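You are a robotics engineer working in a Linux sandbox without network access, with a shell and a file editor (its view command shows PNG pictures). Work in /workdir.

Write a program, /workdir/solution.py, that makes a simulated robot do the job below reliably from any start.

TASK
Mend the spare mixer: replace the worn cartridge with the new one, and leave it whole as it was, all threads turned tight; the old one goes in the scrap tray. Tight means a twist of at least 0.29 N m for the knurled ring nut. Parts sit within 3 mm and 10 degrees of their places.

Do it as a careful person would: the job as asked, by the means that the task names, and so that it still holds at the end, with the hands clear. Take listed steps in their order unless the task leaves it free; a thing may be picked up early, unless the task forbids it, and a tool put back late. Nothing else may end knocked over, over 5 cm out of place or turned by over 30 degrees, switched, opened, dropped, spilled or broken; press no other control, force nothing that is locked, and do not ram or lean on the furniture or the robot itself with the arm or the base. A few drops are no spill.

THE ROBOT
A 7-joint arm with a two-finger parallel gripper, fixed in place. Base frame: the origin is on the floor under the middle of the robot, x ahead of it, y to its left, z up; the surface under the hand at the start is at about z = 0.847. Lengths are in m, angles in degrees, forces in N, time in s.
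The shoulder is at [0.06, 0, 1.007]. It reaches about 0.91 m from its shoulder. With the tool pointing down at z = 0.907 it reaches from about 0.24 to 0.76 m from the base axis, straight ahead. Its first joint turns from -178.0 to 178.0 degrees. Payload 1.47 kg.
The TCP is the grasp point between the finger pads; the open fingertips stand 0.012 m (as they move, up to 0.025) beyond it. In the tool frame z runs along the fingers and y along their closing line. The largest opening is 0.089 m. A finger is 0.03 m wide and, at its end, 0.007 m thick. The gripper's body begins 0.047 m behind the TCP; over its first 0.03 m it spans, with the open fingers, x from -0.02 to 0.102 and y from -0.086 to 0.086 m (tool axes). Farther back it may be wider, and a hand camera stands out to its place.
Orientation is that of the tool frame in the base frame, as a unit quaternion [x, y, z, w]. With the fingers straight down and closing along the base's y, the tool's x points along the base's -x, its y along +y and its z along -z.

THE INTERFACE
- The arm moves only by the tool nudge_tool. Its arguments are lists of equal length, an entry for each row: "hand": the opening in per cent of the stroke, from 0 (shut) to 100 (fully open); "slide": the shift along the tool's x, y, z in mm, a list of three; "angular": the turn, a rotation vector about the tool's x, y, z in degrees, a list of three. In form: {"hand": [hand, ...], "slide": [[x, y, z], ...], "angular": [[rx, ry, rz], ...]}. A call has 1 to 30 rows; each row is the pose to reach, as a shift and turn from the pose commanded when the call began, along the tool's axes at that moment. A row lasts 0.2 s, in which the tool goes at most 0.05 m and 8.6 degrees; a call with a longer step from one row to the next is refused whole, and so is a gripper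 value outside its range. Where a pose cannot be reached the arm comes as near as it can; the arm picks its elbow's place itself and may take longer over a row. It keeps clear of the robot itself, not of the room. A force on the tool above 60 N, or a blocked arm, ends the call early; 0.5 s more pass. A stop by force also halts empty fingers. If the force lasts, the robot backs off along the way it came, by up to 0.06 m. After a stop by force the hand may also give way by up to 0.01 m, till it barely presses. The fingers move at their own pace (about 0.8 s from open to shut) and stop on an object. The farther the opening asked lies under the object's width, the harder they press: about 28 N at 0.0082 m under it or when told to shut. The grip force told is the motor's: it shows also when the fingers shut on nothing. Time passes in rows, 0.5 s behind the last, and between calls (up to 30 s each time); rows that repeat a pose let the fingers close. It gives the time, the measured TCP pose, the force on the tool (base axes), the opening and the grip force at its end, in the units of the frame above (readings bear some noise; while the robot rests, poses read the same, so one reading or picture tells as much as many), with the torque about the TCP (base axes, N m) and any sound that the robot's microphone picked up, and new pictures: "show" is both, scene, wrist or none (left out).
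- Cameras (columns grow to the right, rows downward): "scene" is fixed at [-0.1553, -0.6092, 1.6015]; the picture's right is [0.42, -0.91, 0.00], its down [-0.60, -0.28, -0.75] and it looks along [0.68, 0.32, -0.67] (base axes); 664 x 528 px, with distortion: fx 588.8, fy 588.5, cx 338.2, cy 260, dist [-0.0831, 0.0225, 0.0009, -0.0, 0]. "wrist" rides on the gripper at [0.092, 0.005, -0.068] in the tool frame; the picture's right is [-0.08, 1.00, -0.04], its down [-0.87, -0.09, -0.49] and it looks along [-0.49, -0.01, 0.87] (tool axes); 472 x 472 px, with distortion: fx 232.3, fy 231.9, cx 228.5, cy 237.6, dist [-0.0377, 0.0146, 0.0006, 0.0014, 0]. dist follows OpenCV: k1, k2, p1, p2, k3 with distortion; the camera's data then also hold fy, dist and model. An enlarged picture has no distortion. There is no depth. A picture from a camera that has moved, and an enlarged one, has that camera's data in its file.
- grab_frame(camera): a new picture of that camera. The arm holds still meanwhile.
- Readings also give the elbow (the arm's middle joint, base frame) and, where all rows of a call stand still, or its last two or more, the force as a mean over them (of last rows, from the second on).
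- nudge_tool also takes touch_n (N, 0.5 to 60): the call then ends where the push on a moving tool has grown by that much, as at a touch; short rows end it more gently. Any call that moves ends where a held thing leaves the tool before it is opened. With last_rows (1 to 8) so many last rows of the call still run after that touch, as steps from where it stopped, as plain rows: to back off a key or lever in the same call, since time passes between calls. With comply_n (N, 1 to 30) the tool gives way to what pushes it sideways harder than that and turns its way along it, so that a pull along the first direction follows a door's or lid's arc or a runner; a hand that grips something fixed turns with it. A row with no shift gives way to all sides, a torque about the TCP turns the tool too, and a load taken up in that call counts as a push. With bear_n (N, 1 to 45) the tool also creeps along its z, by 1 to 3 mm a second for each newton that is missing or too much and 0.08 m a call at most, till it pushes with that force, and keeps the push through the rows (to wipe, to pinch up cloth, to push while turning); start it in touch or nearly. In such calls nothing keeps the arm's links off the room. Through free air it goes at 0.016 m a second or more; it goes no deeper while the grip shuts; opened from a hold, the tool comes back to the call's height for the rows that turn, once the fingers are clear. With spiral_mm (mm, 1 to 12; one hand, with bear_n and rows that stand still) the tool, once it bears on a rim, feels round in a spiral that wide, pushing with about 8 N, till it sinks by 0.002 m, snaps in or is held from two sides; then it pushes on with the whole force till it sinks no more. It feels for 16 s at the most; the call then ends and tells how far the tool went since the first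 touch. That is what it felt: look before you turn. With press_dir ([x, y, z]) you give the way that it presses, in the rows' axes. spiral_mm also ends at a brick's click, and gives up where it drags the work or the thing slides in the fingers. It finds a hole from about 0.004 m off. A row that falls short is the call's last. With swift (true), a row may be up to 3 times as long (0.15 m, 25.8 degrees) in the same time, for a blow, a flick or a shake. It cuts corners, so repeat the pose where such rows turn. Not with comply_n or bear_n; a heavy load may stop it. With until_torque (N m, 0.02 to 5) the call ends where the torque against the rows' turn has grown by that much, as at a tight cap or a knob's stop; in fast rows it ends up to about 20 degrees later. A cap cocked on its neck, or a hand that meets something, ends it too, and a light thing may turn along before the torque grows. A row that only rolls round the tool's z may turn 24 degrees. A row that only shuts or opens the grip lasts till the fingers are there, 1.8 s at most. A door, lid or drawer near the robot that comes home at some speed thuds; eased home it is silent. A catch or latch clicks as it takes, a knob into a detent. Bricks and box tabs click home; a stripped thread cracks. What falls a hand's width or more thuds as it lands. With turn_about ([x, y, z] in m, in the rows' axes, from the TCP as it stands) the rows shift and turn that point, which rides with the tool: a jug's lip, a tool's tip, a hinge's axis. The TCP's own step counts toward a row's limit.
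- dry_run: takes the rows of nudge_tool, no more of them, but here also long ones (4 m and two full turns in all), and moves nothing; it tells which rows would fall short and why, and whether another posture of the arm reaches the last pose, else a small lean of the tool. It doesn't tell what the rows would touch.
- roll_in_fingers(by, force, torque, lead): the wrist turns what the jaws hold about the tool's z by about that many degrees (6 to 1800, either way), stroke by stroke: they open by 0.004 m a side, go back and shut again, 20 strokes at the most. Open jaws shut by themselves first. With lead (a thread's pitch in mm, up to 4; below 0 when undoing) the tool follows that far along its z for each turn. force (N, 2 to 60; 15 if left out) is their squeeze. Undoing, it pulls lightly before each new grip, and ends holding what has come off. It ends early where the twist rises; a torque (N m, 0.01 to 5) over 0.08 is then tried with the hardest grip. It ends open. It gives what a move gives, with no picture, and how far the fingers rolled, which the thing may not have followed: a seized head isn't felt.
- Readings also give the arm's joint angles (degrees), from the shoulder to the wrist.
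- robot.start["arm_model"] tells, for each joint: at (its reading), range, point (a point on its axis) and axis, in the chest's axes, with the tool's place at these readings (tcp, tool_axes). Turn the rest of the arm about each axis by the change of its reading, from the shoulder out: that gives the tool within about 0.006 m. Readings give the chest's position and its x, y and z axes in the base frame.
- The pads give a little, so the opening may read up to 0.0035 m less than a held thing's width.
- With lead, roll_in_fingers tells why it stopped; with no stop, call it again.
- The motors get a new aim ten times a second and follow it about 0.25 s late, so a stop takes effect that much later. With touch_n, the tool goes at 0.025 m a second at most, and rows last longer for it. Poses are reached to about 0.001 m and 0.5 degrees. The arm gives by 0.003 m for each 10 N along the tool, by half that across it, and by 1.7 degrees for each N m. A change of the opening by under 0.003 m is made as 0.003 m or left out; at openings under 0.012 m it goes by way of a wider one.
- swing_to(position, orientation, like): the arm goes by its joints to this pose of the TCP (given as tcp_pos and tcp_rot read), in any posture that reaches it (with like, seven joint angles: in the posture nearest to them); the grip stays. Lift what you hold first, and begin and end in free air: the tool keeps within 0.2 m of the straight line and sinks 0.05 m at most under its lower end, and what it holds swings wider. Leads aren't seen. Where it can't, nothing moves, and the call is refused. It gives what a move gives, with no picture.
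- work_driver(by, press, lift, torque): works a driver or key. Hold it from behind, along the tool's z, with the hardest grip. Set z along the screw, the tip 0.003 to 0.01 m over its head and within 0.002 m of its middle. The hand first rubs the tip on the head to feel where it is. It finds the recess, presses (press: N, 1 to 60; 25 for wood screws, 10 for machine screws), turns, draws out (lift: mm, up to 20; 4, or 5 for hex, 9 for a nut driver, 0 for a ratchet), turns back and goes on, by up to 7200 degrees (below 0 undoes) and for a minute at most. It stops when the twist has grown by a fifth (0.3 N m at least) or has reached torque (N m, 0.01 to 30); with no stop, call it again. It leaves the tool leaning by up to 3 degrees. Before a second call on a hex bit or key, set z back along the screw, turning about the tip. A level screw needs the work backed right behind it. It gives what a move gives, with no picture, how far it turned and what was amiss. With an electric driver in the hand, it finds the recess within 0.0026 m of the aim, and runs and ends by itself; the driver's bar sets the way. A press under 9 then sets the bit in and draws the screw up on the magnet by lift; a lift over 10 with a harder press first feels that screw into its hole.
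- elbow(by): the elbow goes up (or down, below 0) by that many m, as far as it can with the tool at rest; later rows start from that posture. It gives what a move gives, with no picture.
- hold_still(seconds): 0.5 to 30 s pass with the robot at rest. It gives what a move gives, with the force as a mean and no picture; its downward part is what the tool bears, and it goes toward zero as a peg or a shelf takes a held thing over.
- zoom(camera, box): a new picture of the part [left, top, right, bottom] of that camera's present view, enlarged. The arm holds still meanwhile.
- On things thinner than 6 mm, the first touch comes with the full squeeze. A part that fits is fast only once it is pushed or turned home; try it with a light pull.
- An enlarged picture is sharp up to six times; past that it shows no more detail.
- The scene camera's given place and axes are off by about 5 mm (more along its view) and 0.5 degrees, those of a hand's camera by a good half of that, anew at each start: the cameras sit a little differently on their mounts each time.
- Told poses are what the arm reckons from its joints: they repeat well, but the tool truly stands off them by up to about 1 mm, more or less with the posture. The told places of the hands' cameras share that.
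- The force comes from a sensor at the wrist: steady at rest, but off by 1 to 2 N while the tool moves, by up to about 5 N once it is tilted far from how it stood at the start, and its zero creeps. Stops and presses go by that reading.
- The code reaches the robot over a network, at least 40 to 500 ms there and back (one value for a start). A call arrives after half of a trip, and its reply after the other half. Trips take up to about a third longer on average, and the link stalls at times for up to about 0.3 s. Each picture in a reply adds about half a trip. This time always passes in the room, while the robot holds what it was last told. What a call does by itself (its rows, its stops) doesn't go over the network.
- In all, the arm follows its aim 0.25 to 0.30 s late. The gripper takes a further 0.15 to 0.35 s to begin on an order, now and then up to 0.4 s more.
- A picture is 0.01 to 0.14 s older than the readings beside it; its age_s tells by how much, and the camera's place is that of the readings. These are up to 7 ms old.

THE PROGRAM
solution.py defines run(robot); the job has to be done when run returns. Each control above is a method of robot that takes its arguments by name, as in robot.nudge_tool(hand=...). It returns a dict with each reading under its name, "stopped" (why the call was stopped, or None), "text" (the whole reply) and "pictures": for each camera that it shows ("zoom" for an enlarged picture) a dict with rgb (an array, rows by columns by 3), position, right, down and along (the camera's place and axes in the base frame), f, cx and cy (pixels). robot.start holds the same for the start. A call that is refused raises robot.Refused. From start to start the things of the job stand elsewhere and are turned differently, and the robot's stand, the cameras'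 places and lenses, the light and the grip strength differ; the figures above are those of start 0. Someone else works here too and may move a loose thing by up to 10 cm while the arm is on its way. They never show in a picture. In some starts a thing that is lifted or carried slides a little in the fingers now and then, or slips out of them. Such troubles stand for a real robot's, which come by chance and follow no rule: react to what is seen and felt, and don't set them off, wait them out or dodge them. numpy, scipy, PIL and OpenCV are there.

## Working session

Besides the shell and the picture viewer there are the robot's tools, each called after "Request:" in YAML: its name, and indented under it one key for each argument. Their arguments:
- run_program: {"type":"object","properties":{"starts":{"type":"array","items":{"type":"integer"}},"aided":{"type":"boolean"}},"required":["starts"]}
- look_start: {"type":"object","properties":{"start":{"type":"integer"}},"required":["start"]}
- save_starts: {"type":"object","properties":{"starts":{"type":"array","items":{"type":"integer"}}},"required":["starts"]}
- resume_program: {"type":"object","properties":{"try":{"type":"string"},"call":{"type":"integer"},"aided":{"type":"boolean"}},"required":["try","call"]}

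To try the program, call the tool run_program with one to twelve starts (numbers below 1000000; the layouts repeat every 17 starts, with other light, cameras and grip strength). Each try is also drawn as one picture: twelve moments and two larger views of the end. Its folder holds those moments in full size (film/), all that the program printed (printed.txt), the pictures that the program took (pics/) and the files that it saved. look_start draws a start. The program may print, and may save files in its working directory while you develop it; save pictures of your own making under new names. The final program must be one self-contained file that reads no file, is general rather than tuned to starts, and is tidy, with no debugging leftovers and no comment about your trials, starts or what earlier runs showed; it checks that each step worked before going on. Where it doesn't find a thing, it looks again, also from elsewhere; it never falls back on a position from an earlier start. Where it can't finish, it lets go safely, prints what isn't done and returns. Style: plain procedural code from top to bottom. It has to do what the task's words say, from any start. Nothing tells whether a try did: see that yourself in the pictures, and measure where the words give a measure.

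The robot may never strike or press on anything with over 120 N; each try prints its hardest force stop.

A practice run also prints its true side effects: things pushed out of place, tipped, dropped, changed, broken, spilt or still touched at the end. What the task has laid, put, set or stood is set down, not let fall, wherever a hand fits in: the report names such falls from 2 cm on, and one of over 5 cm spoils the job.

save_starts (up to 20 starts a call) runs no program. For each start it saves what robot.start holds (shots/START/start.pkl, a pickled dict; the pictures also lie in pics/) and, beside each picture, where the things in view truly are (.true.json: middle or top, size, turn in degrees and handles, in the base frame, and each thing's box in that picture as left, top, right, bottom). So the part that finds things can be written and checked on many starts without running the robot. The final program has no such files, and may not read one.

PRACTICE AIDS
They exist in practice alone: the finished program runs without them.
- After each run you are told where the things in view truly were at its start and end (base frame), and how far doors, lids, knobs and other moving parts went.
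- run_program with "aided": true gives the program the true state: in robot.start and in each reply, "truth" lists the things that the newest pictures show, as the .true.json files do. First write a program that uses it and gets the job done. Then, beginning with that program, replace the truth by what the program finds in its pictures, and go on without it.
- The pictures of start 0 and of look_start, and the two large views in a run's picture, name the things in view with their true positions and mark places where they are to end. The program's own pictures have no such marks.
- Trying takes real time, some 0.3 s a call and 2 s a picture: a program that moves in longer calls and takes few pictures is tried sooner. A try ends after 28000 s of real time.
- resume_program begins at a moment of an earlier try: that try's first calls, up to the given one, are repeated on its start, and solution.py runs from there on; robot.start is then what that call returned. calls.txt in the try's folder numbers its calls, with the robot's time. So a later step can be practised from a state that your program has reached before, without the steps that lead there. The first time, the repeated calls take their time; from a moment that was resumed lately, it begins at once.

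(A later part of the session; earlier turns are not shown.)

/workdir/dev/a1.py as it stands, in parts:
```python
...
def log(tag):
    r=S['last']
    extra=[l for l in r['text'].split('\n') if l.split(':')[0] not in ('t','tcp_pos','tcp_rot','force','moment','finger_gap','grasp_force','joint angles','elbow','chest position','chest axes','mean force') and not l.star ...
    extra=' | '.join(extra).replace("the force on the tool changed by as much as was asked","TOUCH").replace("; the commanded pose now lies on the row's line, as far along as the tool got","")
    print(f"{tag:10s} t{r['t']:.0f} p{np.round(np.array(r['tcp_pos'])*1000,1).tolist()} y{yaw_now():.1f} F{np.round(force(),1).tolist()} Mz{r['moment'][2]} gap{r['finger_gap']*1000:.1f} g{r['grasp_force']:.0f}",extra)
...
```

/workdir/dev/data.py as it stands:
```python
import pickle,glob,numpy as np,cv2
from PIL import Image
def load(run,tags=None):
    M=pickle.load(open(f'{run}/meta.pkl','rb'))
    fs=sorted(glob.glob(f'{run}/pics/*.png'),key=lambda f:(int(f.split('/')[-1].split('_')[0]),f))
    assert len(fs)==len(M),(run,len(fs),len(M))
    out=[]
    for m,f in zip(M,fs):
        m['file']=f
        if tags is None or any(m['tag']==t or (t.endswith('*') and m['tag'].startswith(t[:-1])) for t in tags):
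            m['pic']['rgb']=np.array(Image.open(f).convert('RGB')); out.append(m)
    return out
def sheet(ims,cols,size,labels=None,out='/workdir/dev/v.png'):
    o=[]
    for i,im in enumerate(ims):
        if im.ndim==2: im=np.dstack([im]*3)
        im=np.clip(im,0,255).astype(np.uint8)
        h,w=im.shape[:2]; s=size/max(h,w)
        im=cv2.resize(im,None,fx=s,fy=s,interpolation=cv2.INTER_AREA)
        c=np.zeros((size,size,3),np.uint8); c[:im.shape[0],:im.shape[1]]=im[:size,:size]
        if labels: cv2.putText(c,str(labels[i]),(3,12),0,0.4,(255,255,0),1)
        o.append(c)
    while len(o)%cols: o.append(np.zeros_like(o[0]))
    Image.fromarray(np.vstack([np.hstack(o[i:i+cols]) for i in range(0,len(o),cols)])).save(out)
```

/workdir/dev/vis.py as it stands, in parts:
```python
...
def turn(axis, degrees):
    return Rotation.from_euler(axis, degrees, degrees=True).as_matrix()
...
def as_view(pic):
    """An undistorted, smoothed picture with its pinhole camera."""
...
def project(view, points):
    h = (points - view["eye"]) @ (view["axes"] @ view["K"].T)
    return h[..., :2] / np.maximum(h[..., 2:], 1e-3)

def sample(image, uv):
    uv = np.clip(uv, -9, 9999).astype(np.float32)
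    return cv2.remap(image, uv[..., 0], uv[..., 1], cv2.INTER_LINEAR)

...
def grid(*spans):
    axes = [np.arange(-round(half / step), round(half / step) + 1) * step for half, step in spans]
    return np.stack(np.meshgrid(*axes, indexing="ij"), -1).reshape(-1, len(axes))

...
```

View /workdir/dev/v1.png

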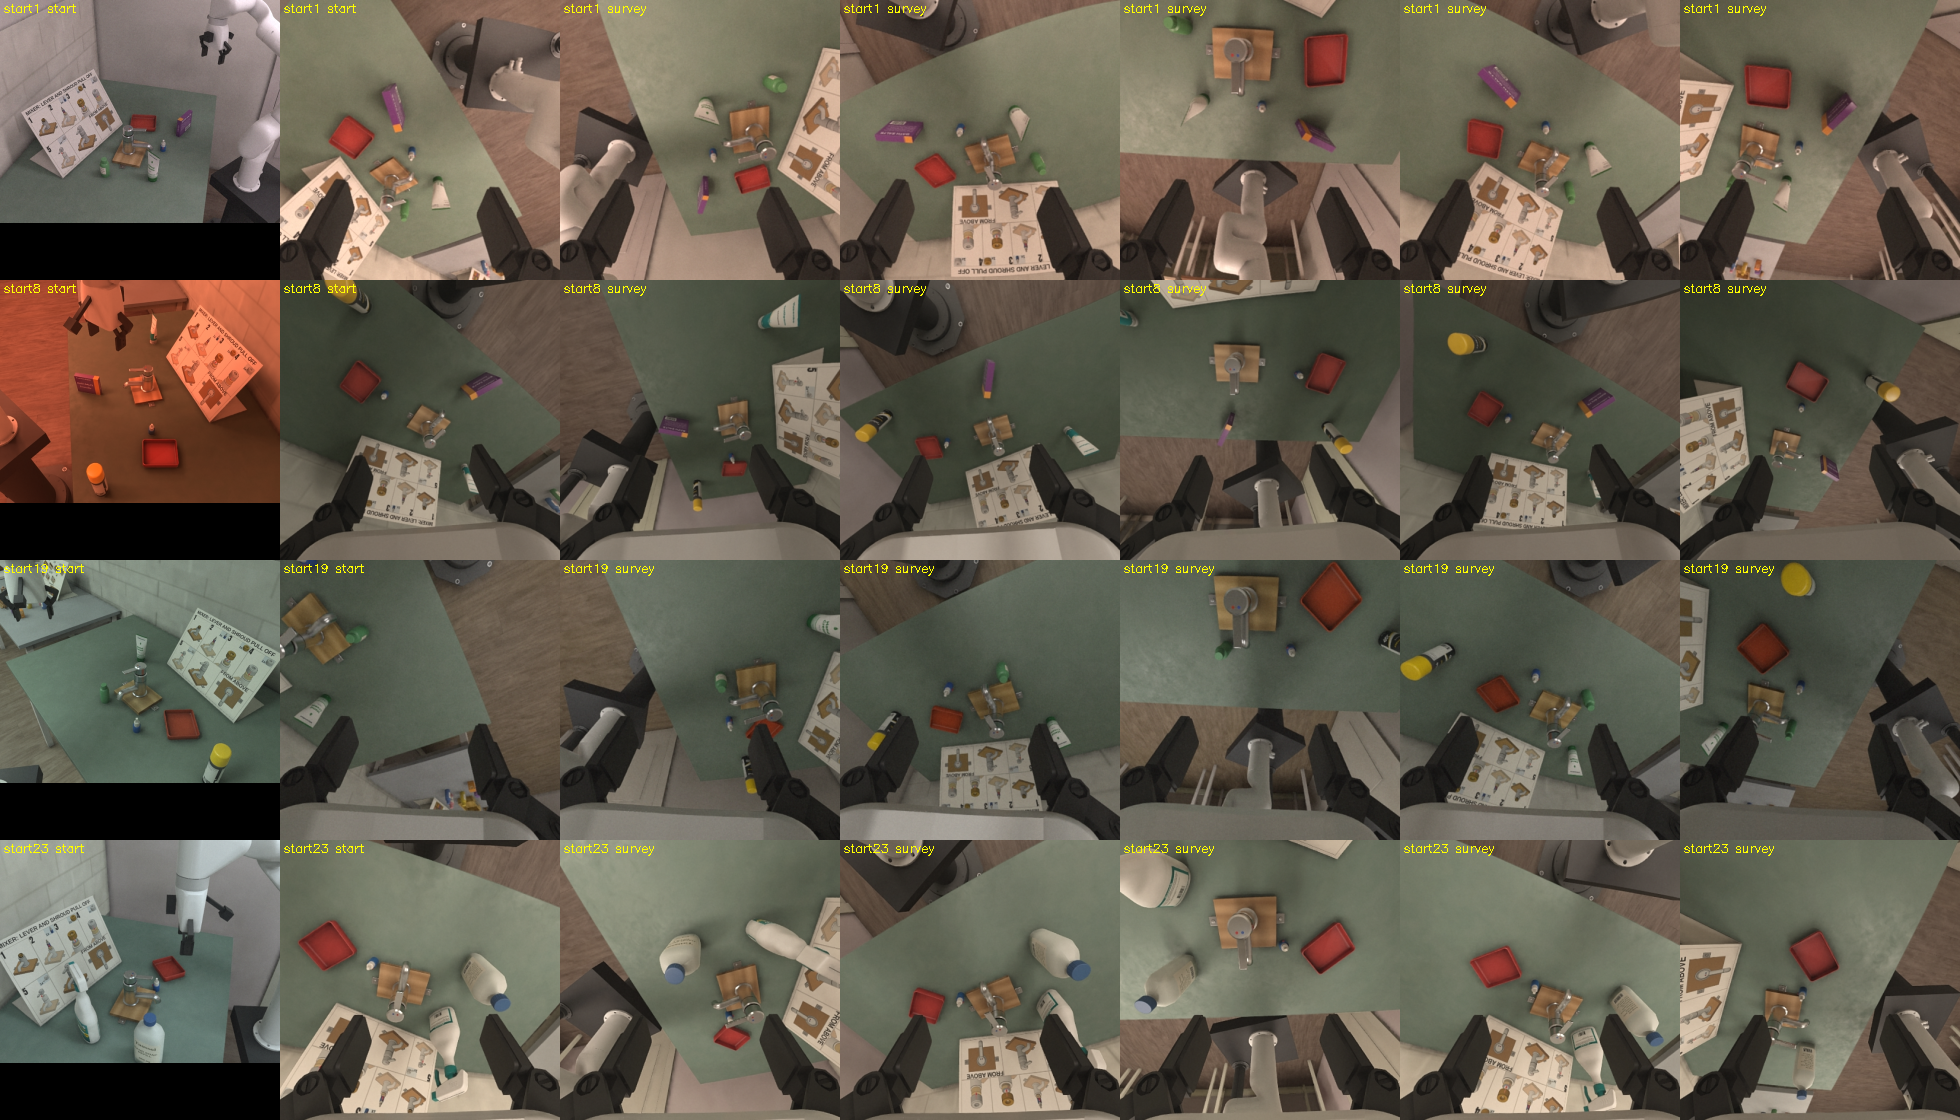

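View /workdir/dev/v.png

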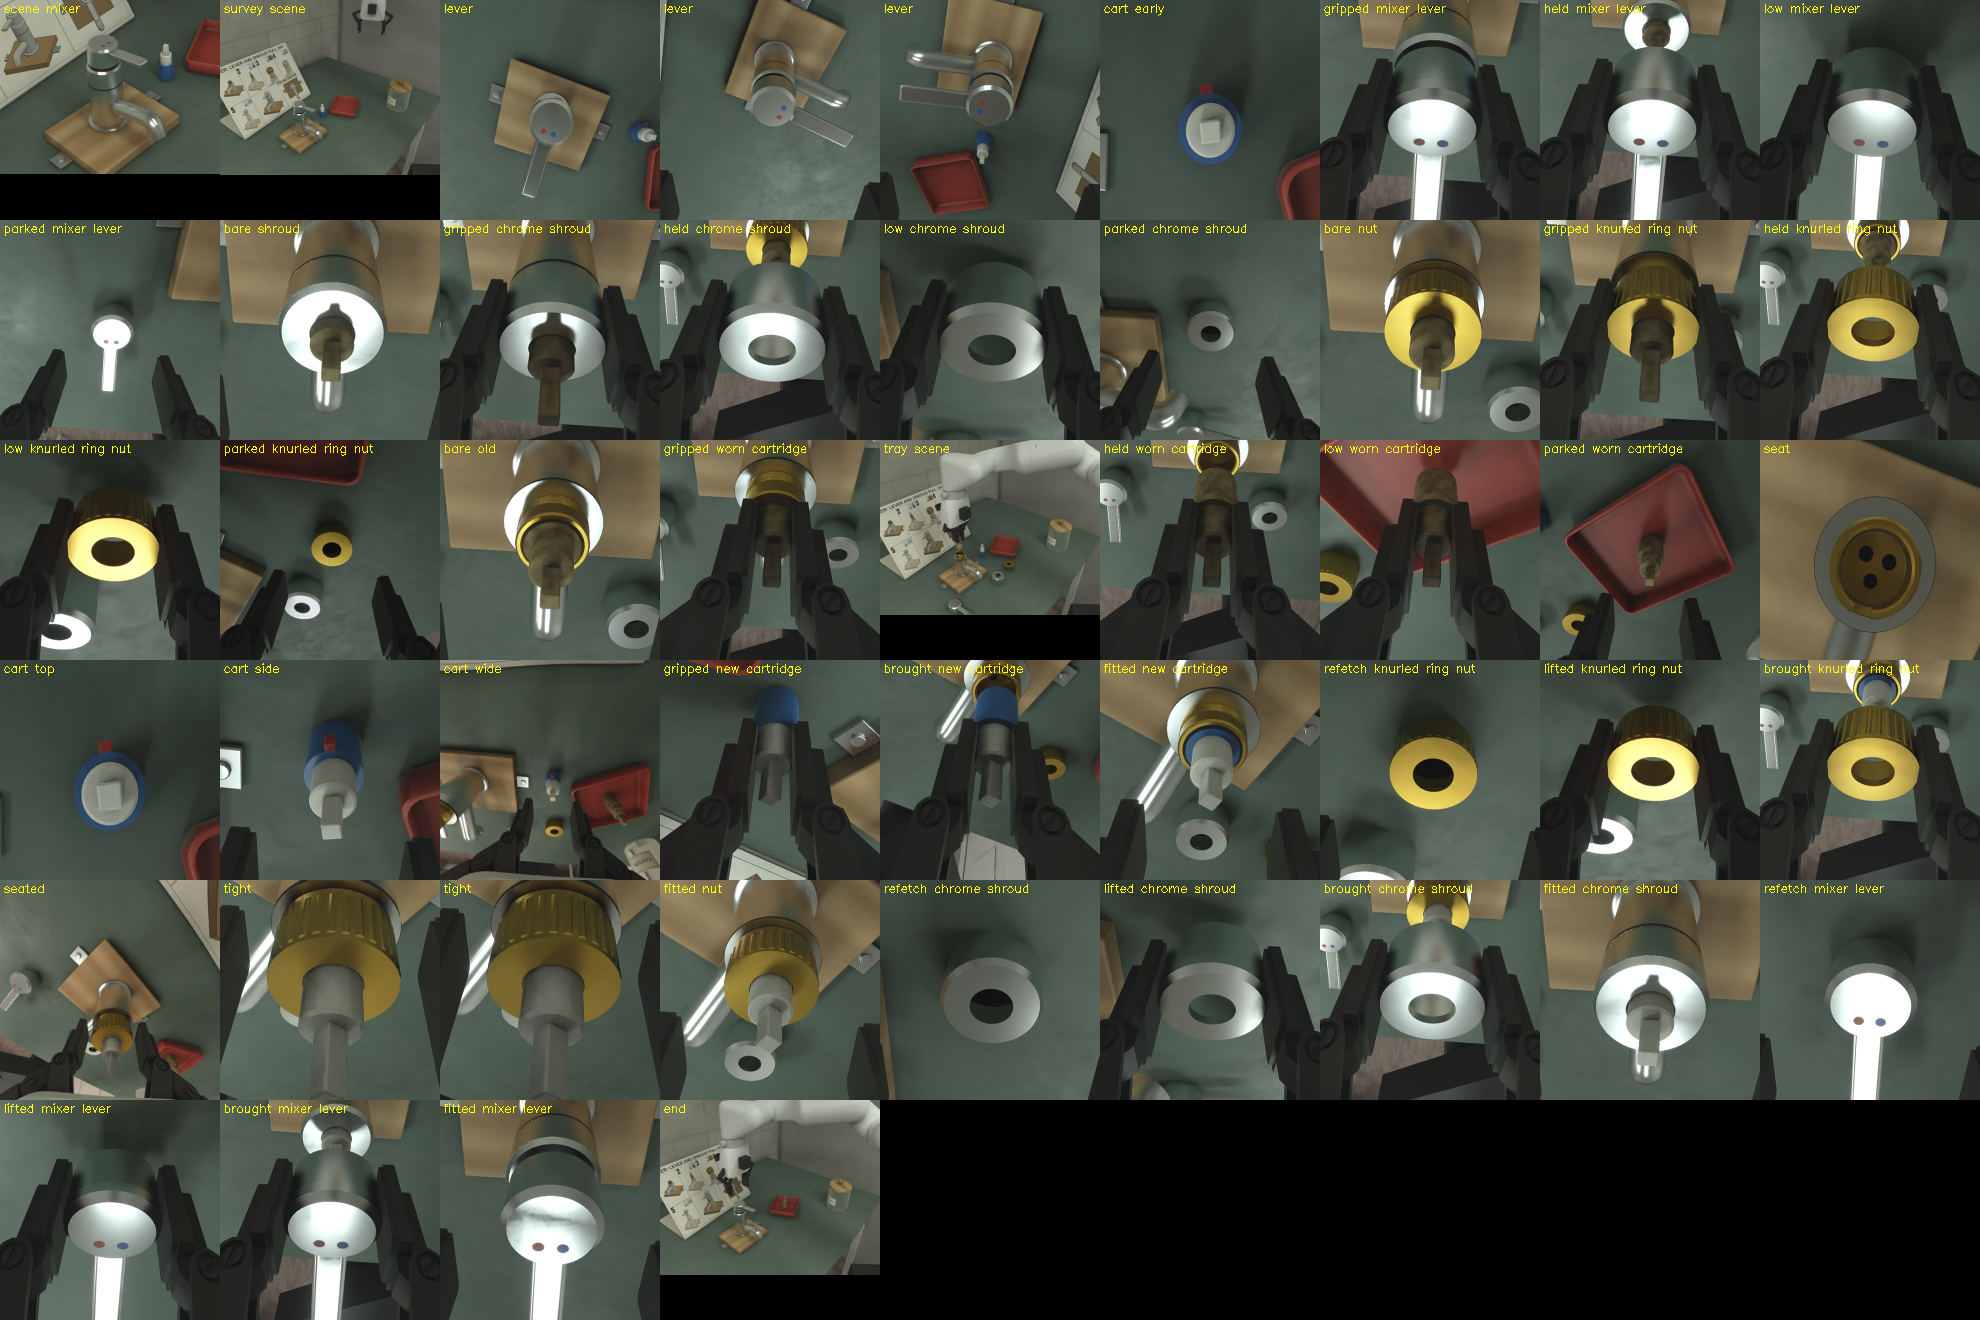

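```bash
cd /workdir/dev; cat >> data.py <<'E'
import json,os
def unit(a): return np.array([np.cos(np.radians(a)),np.sin(np.radians(a))])
RUNS=sorted(glob.glob('/workdir/runs/008_*')+glob.glob('/workdir/runs/011_*'),key=lambda s:int(s.split('start')[-1]))
def hub(t):
    c=np.array(t['centre'][:2])
    if 'lever' in t['name'] or 'cartridge' in t['name']: c=c-unit(t['yaw']-90)*(t['size'][1]-t['size'][0])/2
    return c
def facts(T):
    table=T['new cartridge']['foot_top_z'][0]; top=T['mixer lever']['foot_top_z'][1]
    return dict(ax=np.array(T['chrome shroud']['centre'][:2]),table=table,hd=T['mixer lever']['yaw']-90,sz=(top-table)/0.16,sxy=T['chrome shroud']['size'][0]/0.047,cart=hub(T['new cartridge']),lug=T['new cartridge']['yaw']-90)
def starts():
    out=[]
    for d in sorted(glob.glob('/workdir/shots/*'),key=lambda s:int(s.split('/')[-1])):
        s=pickle.load(open(d+'/start.pkl','rb')); T={}
        for f in glob.glob(d+'/**/*.true.json',recursive=True):
            j=json.load(open(f))
            for t in (j if isinstance(j,list) else j.get('things',j)):
                if 'centre' in t or t['name'] not in T: T[t['name']]=t
        out.append((d.split('/')[-1],s['pictures'],np.array(s['tcp_pos']),T))
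    for r in RUNS:
        n=r.split('start')[-1]
        if n in [o[0] for o in out]: continue
        M=load(r,['start']); out.append((n,{m['cam']:m['pic'] for m in M},M[0]['tcp'][0],M[0]['truth']))
    return out
E
cat > s3.py <<'E'
from data import *
for n,P,tcp,T in starts():
    try: f=facts(T)
    except Exception as e: print(n,'nofacts',e); continue
    s=P['scene']; z=tcp[2]-0.375
    q=np.array(s['position'])+np.array(s['along'])*(z-s['position'][2])/s['along'][2]
    b=lambda p:np.degrees(np.arctan2(p[1],p[0]-.06))
    print(n,'tcp',tcp.round(2),'aim',q.round(2),'ax',f['ax'].round(2),'db',round(b(q)-b(f['ax'])),'d',np.linalg.norm(q[:2]-f['ax']).round(2),'dz',round(f['table']-z,3),'hd-b',round((f['hd']-b(f['ax']))%360-180),'sz',round(f['sz'],2),'sxy',round(f['sxy'],2),'tray',T['scrap tray']['size'])
E
python3 s3.py
```

```text
0 tcp [ 0.4  -0.02  1.22] aim [ 0.62 -0.25  0.84] ax [ 0.49 -0.3 ] db 11 d 0.14 dz 0.006 hd-b -9 sz 1.0 sxy 1.0 tray [0.111, 0.124]
1 tcp [ 0.07 -0.31  1.26] aim [ 0.23 -0.59  0.88] ax [ 0.45 -0.4 ] db -28 d 0.29 dz -0.05 hd-b -4 sz 1.0 sxy 1.04 tray [0.108, 0.125]
2 tcp [ 0.34 -0.25  1.18] aim [ 0.6  -0.56  0.81] ax [ 0.43 -0.52] db 9 d 0.17 dz -0.051 hd-b -4 sz 1.09 sxy 1.09 tray [0.109, 0.121]
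3 tcp [0.47 0.26 1.1 ] aim [0.62 0.48 0.72] ax [0.3  0.62] db -29 d 0.35 dz -0.001 hd-b -15 sz 1.01 sxy 1.02 tray [0.119, 0.134, 0.025]
4 tcp [ 0.08 -0.46  1.19] aim [ 0.35 -0.52  0.81] ax [ 0.5  -0.33] db -24 d 0.24 dz -0.033 hd-b -5 sz 1.11 sxy 1.11 tray [0.115, 0.127]
5 tcp [ 0.39 -0.02  1.17] aim [ 0.68 -0.18  0.79] ax [ 0.54 -0.32] db 18 d 0.2 dz 0.009 hd-b -3 sz 1.07 sxy 1.06 tray [0.112, 0.126]
6 tcp [ 0.3  -0.3   1.11] aim [0.75 0.06 0.74] ax [ 0.55 -0.1 ] db 17 d 0.26 dz 0.018 hd-b -2 sz 0.93 sxy 1.0 tray [0.099, 0.122, 0.027]
7 tcp [ 0.13 -0.36  1.04] aim [ 0.43 -0.63  0.67] ax [ 0.62 -0.4 ] db -24 d 0.31 dz -0.011 hd-b -11 sz 0.85 sxy 0.85 tray [0.091, 0.12]
8 tcp [ 0.38 -0.27  1.09] aim [ 0.56 -0.22  0.71] ax [ 0.6  -0.24] db 0 d 0.04 dz -0.047 hd-b -14 sz 0.86 sxy 0.96 tray [0.094, 0.117]
9 tcp [ 0.49 -0.19  1.01] aim [ 0.47 -0.65  0.63] ax [ 0.64 -0.34] db -27 d 0.36 dz 0.063 hd-b -11 sz 0.86 sxy 0.94 tray [0.097, 0.115]
10 tcp [0.53 0.02 1.04] aim [ 0.69 -0.15  0.66] ax [ 0.57 -0.28] db 15 d 0.18 dz 0.031 hd-b -9 sz 1.0 sxy 1.0 tray [0.104, 0.139]
11 tcp [ 0.32 -0.06  1.18] aim [ 0.64 -0.18  0.8 ] ax [ 0.58 -0.23] db 6 d 0.08 dz 0.014 hd-b -10 sz 1.03 sxy 1.02 tray [0.118, 0.126]
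12 tcp [ 0.28 -0.27  1.25] aim [ 0.55 -0.3   0.87] ax [ 0.53 -0.32] db 3 d 0.03 dz -0.064 hd-b -15 sz 1.07 sxy 1.06 tray [0.115, 0.126]
13 tcp [ 0.2  -0.4   1.16] aim [ 0.28 -0.53  0.79] ax [ 0.23 -0.52] db 4 d 0.05 dz -0.02 hd-b -6 sz 0.94 sxy 0.96 tray [0.116, 0.128]
14 tcp [ 0.32 -0.35  0.96] aim [ 0.28 -0.7   0.59] ax [ 0.46 -0.39] db -29 d 0.37 dz 0.052 hd-b -4 sz 0.84 sxy 0.96 tray [0.098, 0.129, 0.021]
15 tcp [ 0.4  -0.22  1.06] aim [ 0.59 -0.53  0.68] ax [ 0.62 -0.32] db -15 d 0.21 dz 0.039 hd-b -16 sz 1.02 sxy 1.02 tray [0.112, 0.133]
16 tcp [ 0.53 -0.09  0.91] aim [ 0.57 -0.38  0.53] ax [ 0.52 -0.42] db 6 d 0.07 dz 0.065 hd-b -2 sz 0.84 sxy 0.96 tray [0.092, 0.116]
17 tcp [ 0.38 -0.11  1.18] aim [ 0.57 -0.28  0.81] ax [ 0.49 -0.3 ] db 6 d 0.08 dz 0.041 hd-b -9 sz 1.0 sxy 1.0 tray [0.111, 0.124]
19 tcp [ 0.41 -0.18  1.17] aim [ 0.57 -0.52  0.8 ] ax [ 0.43 -0.52] db 9 d 0.14 dz -0.041 hd-b -4 sz 1.09 sxy 1.09 tray [0.109, 0.121]
20 tcp [0.37 0.38 1.07] aim [0.73 0.56 0.7 ] ax [0.3  0.62] db -29 d 0.44 dz 0.023 hd-b -15 sz 1.01 sxy 1.02 tray [0.119, 0.134, 0.025]
21 tcp [ 0.13 -0.37  1.2 ] aim [ 0.53 -0.28  0.82] ax [ 0.5  -0.33] db 6 d 0.06 dz -0.045 hd-b -5 sz 1.11 sxy 1.11 tray [0.115, 0.127]
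22 tcp [ 0.08 -0.38  1.23] aim [ 0.4  -0.51  0.86] ax [ 0.55 -0.32] db -22 d 0.24 dz -0.056 hd-b -3 sz 1.07 sxy 1.06 tray [0.112, 0.126]
23 tcp [ 0.39 -0.03  1.09] aim [ 0.54 -0.45  0.71] ax [ 0.55 -0.1 ] db -31 d 0.35 dz 0.042 hd-b -2 sz 0.93 sxy 1.0 tray [0.099, 0.122, 0.027]
24 tcp [ 0.33 -0.39  0.98] aim [ 0.56 -0.62  0.61] ax [ 0.62 -0.4 ] db -16 d 0.24 dz 0.048 hd-b -11 sz 0.85 sxy 0.85 tray [0.096, 0.126, 0.022]
26 tcp [ 0.3  -0.35  1.02] aim [ 0.58 -0.58  0.64] ax [ 0.64 -0.34] db -18 d 0.25 dz 0.056 hd-b -11 sz 0.86 sxy 0.94 tray [0.102, 0.121, 0.022]
27 tcp [0.45 0.09 1.02] aim [ 0.93 -0.22  0.65] ax [ 0.57 -0.28] db 14 d 0.36 dz 0.047 hd-b -9 sz 1.0 sxy 1.0 tray [0.104, 0.139]
28 tcp [ 0.16 -0.37  1.22] aim [ 0.49 -0.49  0.85] ax [ 0.58 -0.23] db -25 d 0.28 dz -0.033 hd-b -10 sz 1.03 sxy 1.02 tray [0.118, 0.126]
29 tcp [ 0.34 -0.15  1.17] aim [ 0.6  -0.24  0.79] ax [ 0.53 -0.32] db 11 d 0.11 dz 0.018 hd-b -15 sz 1.07 sxy 1.06 tray [0.122, 0.133, 0.03]
30 tcp [-0.17 -0.34  1.15] aim [ 0.03 -0.59  0.78] ax [ 0.23 -0.52] db -22 d 0.22 dz -0.007 hd-b -6 sz 0.94 sxy 0.96 tray [0.116, 0.128]
```

```bash
cd /workdir/dev; cat > s4.py <<'E'
from data import *; from vis import *
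def col(v,P):
    uv=project(v,np.array(P)[None]); t=sample(v['tone'],uv)[0]; t=t[t.sum(1)>0]
    if len(t)==0: return np.full(3,np.nan)
    l=np.log(t+4); return np.median(np.c_[l[:,0]-l[:,1],l[:,2]-l[:,1],l[:,1]],0)
np.set_printoptions(precision=2,suppress=True,linewidth=200)
for r in RUNS:
    M=load(r,['survey','start','survey scene']); T=M[-1]['truth']; f=facts(T)
    rows=[]
    for m in M:
        v=as_view(m['pic'])
        g=grid((0.2,0.02),(0.2,0.02)); tb=col(v,np.c_[f['ax']+g,np.full(len(g),f['table'])])
        ring=unit(np.arange(0,360,20)).T
        bd=col(v,np.c_[f['ax']+0.045*ring,np.full(len(ring),f['table']+0.016)])
        t=T['scrap tray']; c=np.array(t.get('top',t.get('centre')))[:2]
        tr=col(v,np.c_[c+0.02*ring,np.full(len(ring),f['table']+0.01)])
        ca=col(v,np.c_[f['cart']+0.006*ring,np.full(len(ring),f['table']+0.01)])
        rows.append(np.r_[tb,bd-tb,tr-tb,ca-tb])
    rows=np.array(rows)
    print(r[-7:],'S',rows[0]); print('        W',np.nanmedian(rows[2:7],0), np.nanstd(rows[2:7,:2],0))
E
python3 s4.py
```

```text
_start1 S [-0.03 -0.08  4.58  0.3  -0.19 -0.04  0.98 -0.03 -0.64 -0.31  0.53 -0.61]
        W [ 0.05 -0.21  4.64  0.3  -0.16 -0.06  1.    0.05 -0.62  0.02  0.35 -0.22] [0.01 0.01]
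_start8 S [ 0.56 -0.49  4.26  0.3  -0.08  0.08  0.9   0.17 -0.52 -0.04  0.26 -0.67]
        W [-0.06 -0.21  4.32  0.3  -0.12  0.19  0.91  0.04 -0.43 -0.06  0.4  -0.3 ] [0.01 0.01]
start16 S [-0.09 -0.07  4.6   0.31 -0.16 -0.11  1.03  0.04 -0.6  -0.02  0.19 -0.6 ]
        W [-0.13 -0.15  4.52  0.33 -0.19 -0.08  1.05  0.01 -0.7  -0.04  0.31 -0.3 ] [0.01 0.01]
start17 S [-0.12 -0.21  4.4   0.31 -0.21  0.09  0.93 -0.13 -0.29 -0.13  0.42 -0.59]
        W [-0.1  -0.22  4.44  0.28 -0.25  0.13  0.85 -0.22 -0.42 -0.15  0.45 -0.62] [0.01 0.01]
start19 S [-0.18 -0.15  4.58  0.25 -0.19 -0.05  0.84 -0.16 -0.42 -0.25  0.49 -0.53]
        W [-0.08 -0.16  4.37  0.27 -0.27 -0.01  0.93 -0.33 -0.61 -0.14  0.49 -0.35] [0.01 0.01]
start20 S [-0.15 -0.16  4.56  0.28 -0.19  0.1   0.96 -0.04 -0.58 -0.25  0.44 -0.33]
        W [-0.12 -0.17  4.59  0.3  -0.21  0.05  1.01 -0.04 -0.53 -0.21  0.39 -0.34] [0.02 0.01]
start21 S [-0.1  -0.14  4.62  0.32 -0.17 -0.07  0.87 -0.01 -0.4  -0.21  0.54 -0.51]
        W [-0.16 -0.2   4.51  0.33 -0.17  0.02  0.94 -0.03 -0.47 -0.15  0.48 -0.37] [0.02 0.01]
start22 S [-0.03 -0.18  4.72  0.27 -0.18  0.08  0.95 -0.19 -0.54 -0.03  0.18 -0.46]
        W [-0.   -0.09  4.55  0.29 -0.2   0.01  0.93 -0.1  -0.48 -0.09  0.35 -0.28] [0.01 0.01]
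start23 S [-0.18 -0.07  4.67  0.31 -0.24 -0.08  1.05 -0.07 -0.76 -0.03  0.32 -0.15]
        W [-0.04 -0.17  4.65  0.32 -0.2  -0.12  1.    0.04 -0.59 -0.19  0.35 -0.33] [0.01 0.  ]
start24 S [-0.09 -0.22  4.67  0.34 -0.11 -0.04  1.09  0.2  -0.78 -0.09  0.19 -0.39]
        W [-0.15 -0.09  4.6   0.29 -0.15 -0.04  0.96  0.05 -0.64 -0.17  0.43 -0.49] [0.02 0.01]
start26 S [ 0.03 -0.14  4.59  0.25 -0.21  0.04  1.01 -0.24 -0.74 -0.14  0.38 -0.36]
        W [ 0.02 -0.11  4.53  0.25 -0.17 -0.03  0.9  -0.04 -0.62 -0.07  0.31 -0.35] [0.01 0.01]
start27 S [-0.15 -0.09  4.61  0.25 -0.13 -0.1   0.96  0.02 -0.63 -0.04  0.09 -0.52]
        W [-0.03 -0.12  4.55  0.29 -0.18 -0.07  0.99  0.07 -0.7   0.06  0.28 -0.32] [0.01 0.01]
start28 S [-0.08 -0.16  4.73  0.29 -0.22 -0.12  0.92 -0.18 -0.72 -0.23  0.45 -0.62]
        W [-0.04 -0.2   4.66  0.31 -0.22 -0.17  1.03 -0.04 -0.74  0.07  0.35 -0.51] [0.01 0.01]
start29 S [-0.1  -0.15  4.47  0.29 -0.16 -0.07  0.91  0.07 -0.33 -0.29  0.45 -0.72]
        W [-0.1  -0.13  4.47  0.24 -0.19  0.13  0.86 -0.12 -0.5  -0.28  0.47 -0.43] [0.02 0.01]
start30 S [-0.18 -0.09  4.46  0.34 -0.17  0.09  1.03  0.08 -0.61  0.04  0.29 -0.53]
        W [-0.2  -0.13  4.41  0.33 -0.19  0.06  1.01 -0.02 -0.6   0.1   0.3  -0.34] [0.01 0.01]
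```

```bash
cd /workdir/dev; cat > vis2.py <<'E'
from vis import *
TINTS={"wood":((0.30,-0.19),(0.13,0.13)),"red":((0.95,-0.05),(0.35,0.45)),"blue":((-0.3,0.7),(0.55,0.45))}
def tint(view, centre):
    chroma = view["logs"][..., [0, 2]] - view["logs"][..., [1]]
    seen = sample(chroma, project(view, centre + grid((0.3, 0.02), (0.3, 0.02), (0, 1))[None]))[0]
    seen = seen[seen.any(1)]
    if len(seen) < 20: seen = chroma[::20, ::20].reshape(-1, 2)
    greener = seen[seen[:, 0] <= np.percentile(seen[:, 0], 50)]
    return chroma - np.median(greener, 0)
def likeness(view, centre, name):
    middle, width = TINTS[name]
    return np.exp(-(((tint(view, centre) - middle) / width) ** 2).sum(2) ** 2).astype(np.float32)
def plane(centre, half, cell):
    n = 2 * round(half / cell) + 1
    return centre + grid((half, cell), (half, cell), (0, 1)).reshape(n, n, 3)
def blobs(views, masks, centre, radius, heights, count):
    found = []
    for height in heights:
        cells = plane(centre + [0, 0, height], 0.55, radius / 5)
        heat = np.mean([sample(mask, project(view, cells)) for view, mask in zip(views, masks)], 0) ** 2
        heat = cv2.GaussianBlur(heat, (0, 0), 3.5) - cv2.GaussianBlur(heat, (0, 0), 9)
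        peaks = (heat == cv2.dilate(heat, np.ones((11, 11)))) & (heat > 0.002)
        found += zip(heat[peaks], cells[peaks])
    places = []
    for value, place in sorted(found, key=lambda item: -item[0]):
        if all(np.linalg.norm((place - other)[:2]) > 2 * radius for _, other in places):
            places.append((value, place))
    return places[:count]
E
cat > s5.py <<'E'
from data import *; from vis2 import *
import time
np.set_printoptions(precision=3,suppress=True,linewidth=200)
for n,P,tcp,T in starts():
    f=facts(T); s=P['scene']; z=tcp[2]-0.375
    q=np.array(s['position'])+np.array(s['along'])*(z-s['position'][2])/s['along'][2]
    V=[as_view(P['scene'])]
    t=time.time(); B=blobs(V,[likeness(v,q,'wood') for v in V],q,0.06,[0.016],3)
    tr=np.r_[f['ax'],f['table']+0.016]
    print(n,[(round(float(a),2),(b-tr)) for a,b in B],round(time.time()-t,2))
E
python3 s5.py
```

```text
0 [(0.39, array([-0.032, -0.005, -0.006])), (0.23, array([ 0.136, -0.353, -0.006])), (0.14, array([ 0.484, -0.089, -0.006]))] 0.01
1 [(0.44, array([0.041, 0.074, 0.05 ])), (0.24, array([-0.007, -0.238,  0.05 ])), (0.14, array([ 0.257, -0.31 ,  0.05 ]))] 0.01
2 [(0.45, array([-0.105,  0.013,  0.051])), (0.28, array([-0.093, -0.347,  0.051])), (0.19, array([ 0.375, -0.359,  0.051]))] 0.0
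3 [(0.45, array([-0.023,  0.013,  0.001])), (0.26, array([ 0.397, -0.467,  0.001])), (0.24, array([0.337, 0.109, 0.001]))] 0.0
4 [(0.39, array([0.013, 0.051, 0.033])), (0.22, array([ 0.097, -0.345,  0.033])), (0.11, array([ 0.337, -0.189,  0.033]))] 0.0
5 [(0.27, array([-0.005,  0.012, -0.009])), (0.15, array([ 0.211, -0.228, -0.009])), (0.08, array([-0.041,  0.696, -0.009]))] 0.01
6 [(0.41, array([-0.029, -0.008, -0.018])), (0.27, array([ 0.259, -0.164, -0.018])), (0.06, array([ 0.475, -0.176, -0.018]))] 0.0
7 [(0.39, array([0.003, 0.049, 0.011])), (0.29, array([ 0.051, -0.287,  0.011])), (0.21, array([ 0.363, -0.311,  0.011]))] 0.0
8 [(0.21, array([-0.196,  0.123,  0.047])), (0.16, array([-0.052, -0.045,  0.047])), (0.15, array([ 0.116, -0.237,  0.047]))] 0.0
9 [(0.45, array([-0.01 , -0.014, -0.063])), (0.22, array([ 0.122, -0.278, -0.063])), (0.14, array([ 0.386, -0.17 , -0.063]))] 0.0
10 [(0.47, array([-0.008, -0.008, -0.031])), (0.33, array([ 0.172, -0.428, -0.031])), (0.19, array([ 0.556, -0.032, -0.031]))] 0.0
11 [(0.44, array([-0.024, -0.015, -0.014])), (0.32, array([ 0.156, -0.363, -0.014])), (0.2, array([ 0.468, -0.015, -0.014]))] 0.0
12 [(0.39, array([-0.084, -0.04 ,  0.064])), (0.24, array([ 0.084, -0.28 ,  0.064])), (0.14, array([ 0.456, -0.088,  0.064]))] 0.01
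13 [(0.4, array([-0.039,  0.007,  0.02 ])), (0.28, array([-0.051, -0.341,  0.02 ])), (0.14, array([ 0.333, -0.305,  0.02 ]))] 0.0
14 [(0.44, array([ 0.014, -0.028, -0.052])), (0.24, array([ 0.038, -0.58 , -0.052])), (0.14, array([ 0.29 , -0.544, -0.052]))] 0.0
15 [(0.4, array([ 0.025, -0.005, -0.039])), (0.26, array([ 0.109, -0.221, -0.039])), (0.13, array([ 0.433, -0.089, -0.039]))] 0.0
16 [(0.42, array([ 0.004,  0.008, -0.065])), (0.39, array([-0.104,  0.26 , -0.065])), (0.24, array([ 0.184, -0.268, -0.065]))] 0.0
17 [(0.45, array([-0.003,  0.012, -0.041])), (0.28, array([ 0.153, -0.348, -0.041])), (0.16, array([ 0.477, -0.084, -0.041]))] 0.0
19 [(0.39, array([-0.077,  0.003,  0.041])), (0.26, array([-0.089, -0.357,  0.041])), (0.14, array([ 0.355, -0.369,  0.041]))] 0.0
20 [(0.46, array([ 0.455, -0.47 , -0.023])), (0.44, array([-0.013,  0.022, -0.023])), (0.29, array([ 0.395,  0.142, -0.023]))] 0.0
21 [(0.43, array([-0.046, -0.03 ,  0.045])), (0.25, array([ 0.098, -0.306,  0.045])), (0.13, array([ 0.398, -0.018,  0.045]))] 0.01
22 [(0.43, array([0.003, 0.064, 0.056])), (0.24, array([ 0.063, -0.236,  0.056])), (0.13, array([ 0.363, -0.164,  0.056]))] 0.0
23 [(0.45, array([ 0.004, -0.001, -0.042])), (0.29, array([ 0.172, -0.313, -0.042])), (0.2, array([ 0.496, -0.181, -0.042]))] 0.0
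24 [(0.23, array([-0.001, -0.013, -0.048])), (0.14, array([ 0.047, -0.337, -0.048])), (0.07, array([ 0.335, -0.313, -0.048]))] 0.0
26 [(0.35, array([ 0.013, -0.001, -0.056])), (0.19, array([ 0.157, -0.229, -0.056])), (0.1, array([ 0.397, -0.097, -0.056]))] 0.0
27 [(0.48, array([ 0.01 ,  0.028, -0.047])), (0.3, array([ 0.742, -0.08 , -0.047])), (0.28, array([ 0.286, -0.38 , -0.047]))] 0.0
28 [(0.42, array([-0.003,  0.049,  0.033])), (0.29, array([ 0.141, -0.455,  0.033])), (0.22, array([ 0.417, -0.311,  0.033]))] 0.01
29 [(0.45, array([-0.022, -0.002, -0.018])), (0.27, array([ 0.158, -0.266, -0.018])), (0.25, array([ 0.626, -0.038, -0.018]))] 0.0
30 [(0.38, array([0.022, 0.028, 0.007])), (0.22, array([-0.11 , -0.368,  0.007])), (0.1, array([ 0.166, -0.38 ,  0.007]))] 0.0
```

```bash
cd /workdir/dev; cat > s6.py <<'E'
from data import *; from vis2 import *
import time
np.set_printoptions(precision=3,suppress=True,linewidth=200)
BOARD={"bars":[(-60,60,75,0,16,0)]}
ims=[]
for r in RUNS:
    M=load(r,['survey','survey scene']); T=M[-1]['truth']; f=facts(T)
    V=[as_view(m['pic']) for m in M]
    q=np.r_[f['ax']+[0.05,-0.05],M[0]['tcp'][0][2]-0.375]
    t=time.process_time(); B=blobs(V,[likeness(v,q,'wood') for v in V],q,0.06,np.arange(-0.12,0.15,0.01),2)
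    tr=np.r_[f['ax'],f['table']+0.016]
    print(r[-7:],[(round(float(a),2),(b-tr)) for a,b in B],round(time.process_time()-t,2))
    g=np.arange(-0.12,0.12,0.0006); X,Y=np.meshgrid(g,-g)
    P=np.stack([X,Y,0*X],-1)@turn('z',f['hd']).T*f['sxy']+np.r_[f['ax'],f['table']+0.016*f['sz']]
    im=np.median([sample(v['tone'],project(v,P)) for v in V[:5]],0); im=255*(im/255)**0.7
    for t in np.arange(-0.12,0.119,0.02):
        i=int(round((t+0.12)/0.0006)); im[i,::6]=(255,255,0); im[::6,i]=(255,255,0)
    ims.append(im)
sheet(ims,5,400,[r[-7:] for r in RUNS])
E
time python3 s6.py
```

```text
_start1 [(0.29, array([-0.01 , -0.014, -0.045])), (0.12, array([ 0.002, -0.206,  0.075]))] 0.07
_start8 [(0.17, array([-0.01 , -0.002, -0.037])), (0.08, array([ 0.098, -0.242,  0.063]))] 0.07
start16 [(0.17, array([-0.022, -0.002, -0.032])), (0.07, array([ 0.098, -0.266,  0.038]))] 0.07
start17 [(0.22, array([-0.022, -0.002, -0.016])), (0.06, array([ 0.122, -0.206,  0.014]))] 0.07
start19 [(0.25, array([-0.022, -0.002, -0.025])), (0.06, array([ 0.026, -0.266,  0.015]))] 0.06
start20 [(0.33, array([ 0.002, -0.002, -0.037])), (0.22, array([ 0.23 , -0.41 ,  0.103]))] 0.06
start21 [(0.21, array([-0.022, -0.026, -0.04 ])), (0.07, array([ 0.134, -0.17 ,  0.03 ]))] 0.06
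start22 [(0.29, array([ 0.002, -0.014, -0.071])), (0.13, array([ 0.074, -0.23 ,  0.069]))] 0.05
start23 [(0.31, array([ 0.002, -0.014, -0.048])), (0.13, array([ 0.146, -0.182,  0.062]))] 0.06
start24 [(0.22, array([ 0.002, -0.002, -0.041])), (0.09, array([ 0.05 , -0.242,  0.069]))] 0.06
start26 [(0.22, array([ 0.002, -0.002, -0.051])), (0.09, array([ 0.122, -0.146,  0.039]))] 0.06
start27 [(0.3, array([ 0.002, -0.002, -0.044])), (0.1, array([ 0.158, -0.242,  0.016]))] 0.06
start28 [(0.27, array([-0.01 , -0.014, -0.024])), (0.1, array([ 0.098, -0.398,  0.066]))] 0.06
start29 [(0.2, array([-0.046, -0.002, -0.004])), (0.11, array([ 0.086, -0.266,  0.056]))] 0.06
start30 [(0.3, array([ 0.002, -0.002, -0.042])), (0.12, array([-0.094, -0.326,  0.048]))] 0.06
real	0m5.067s
user	0m5.171s
sys	0m0.209s
```

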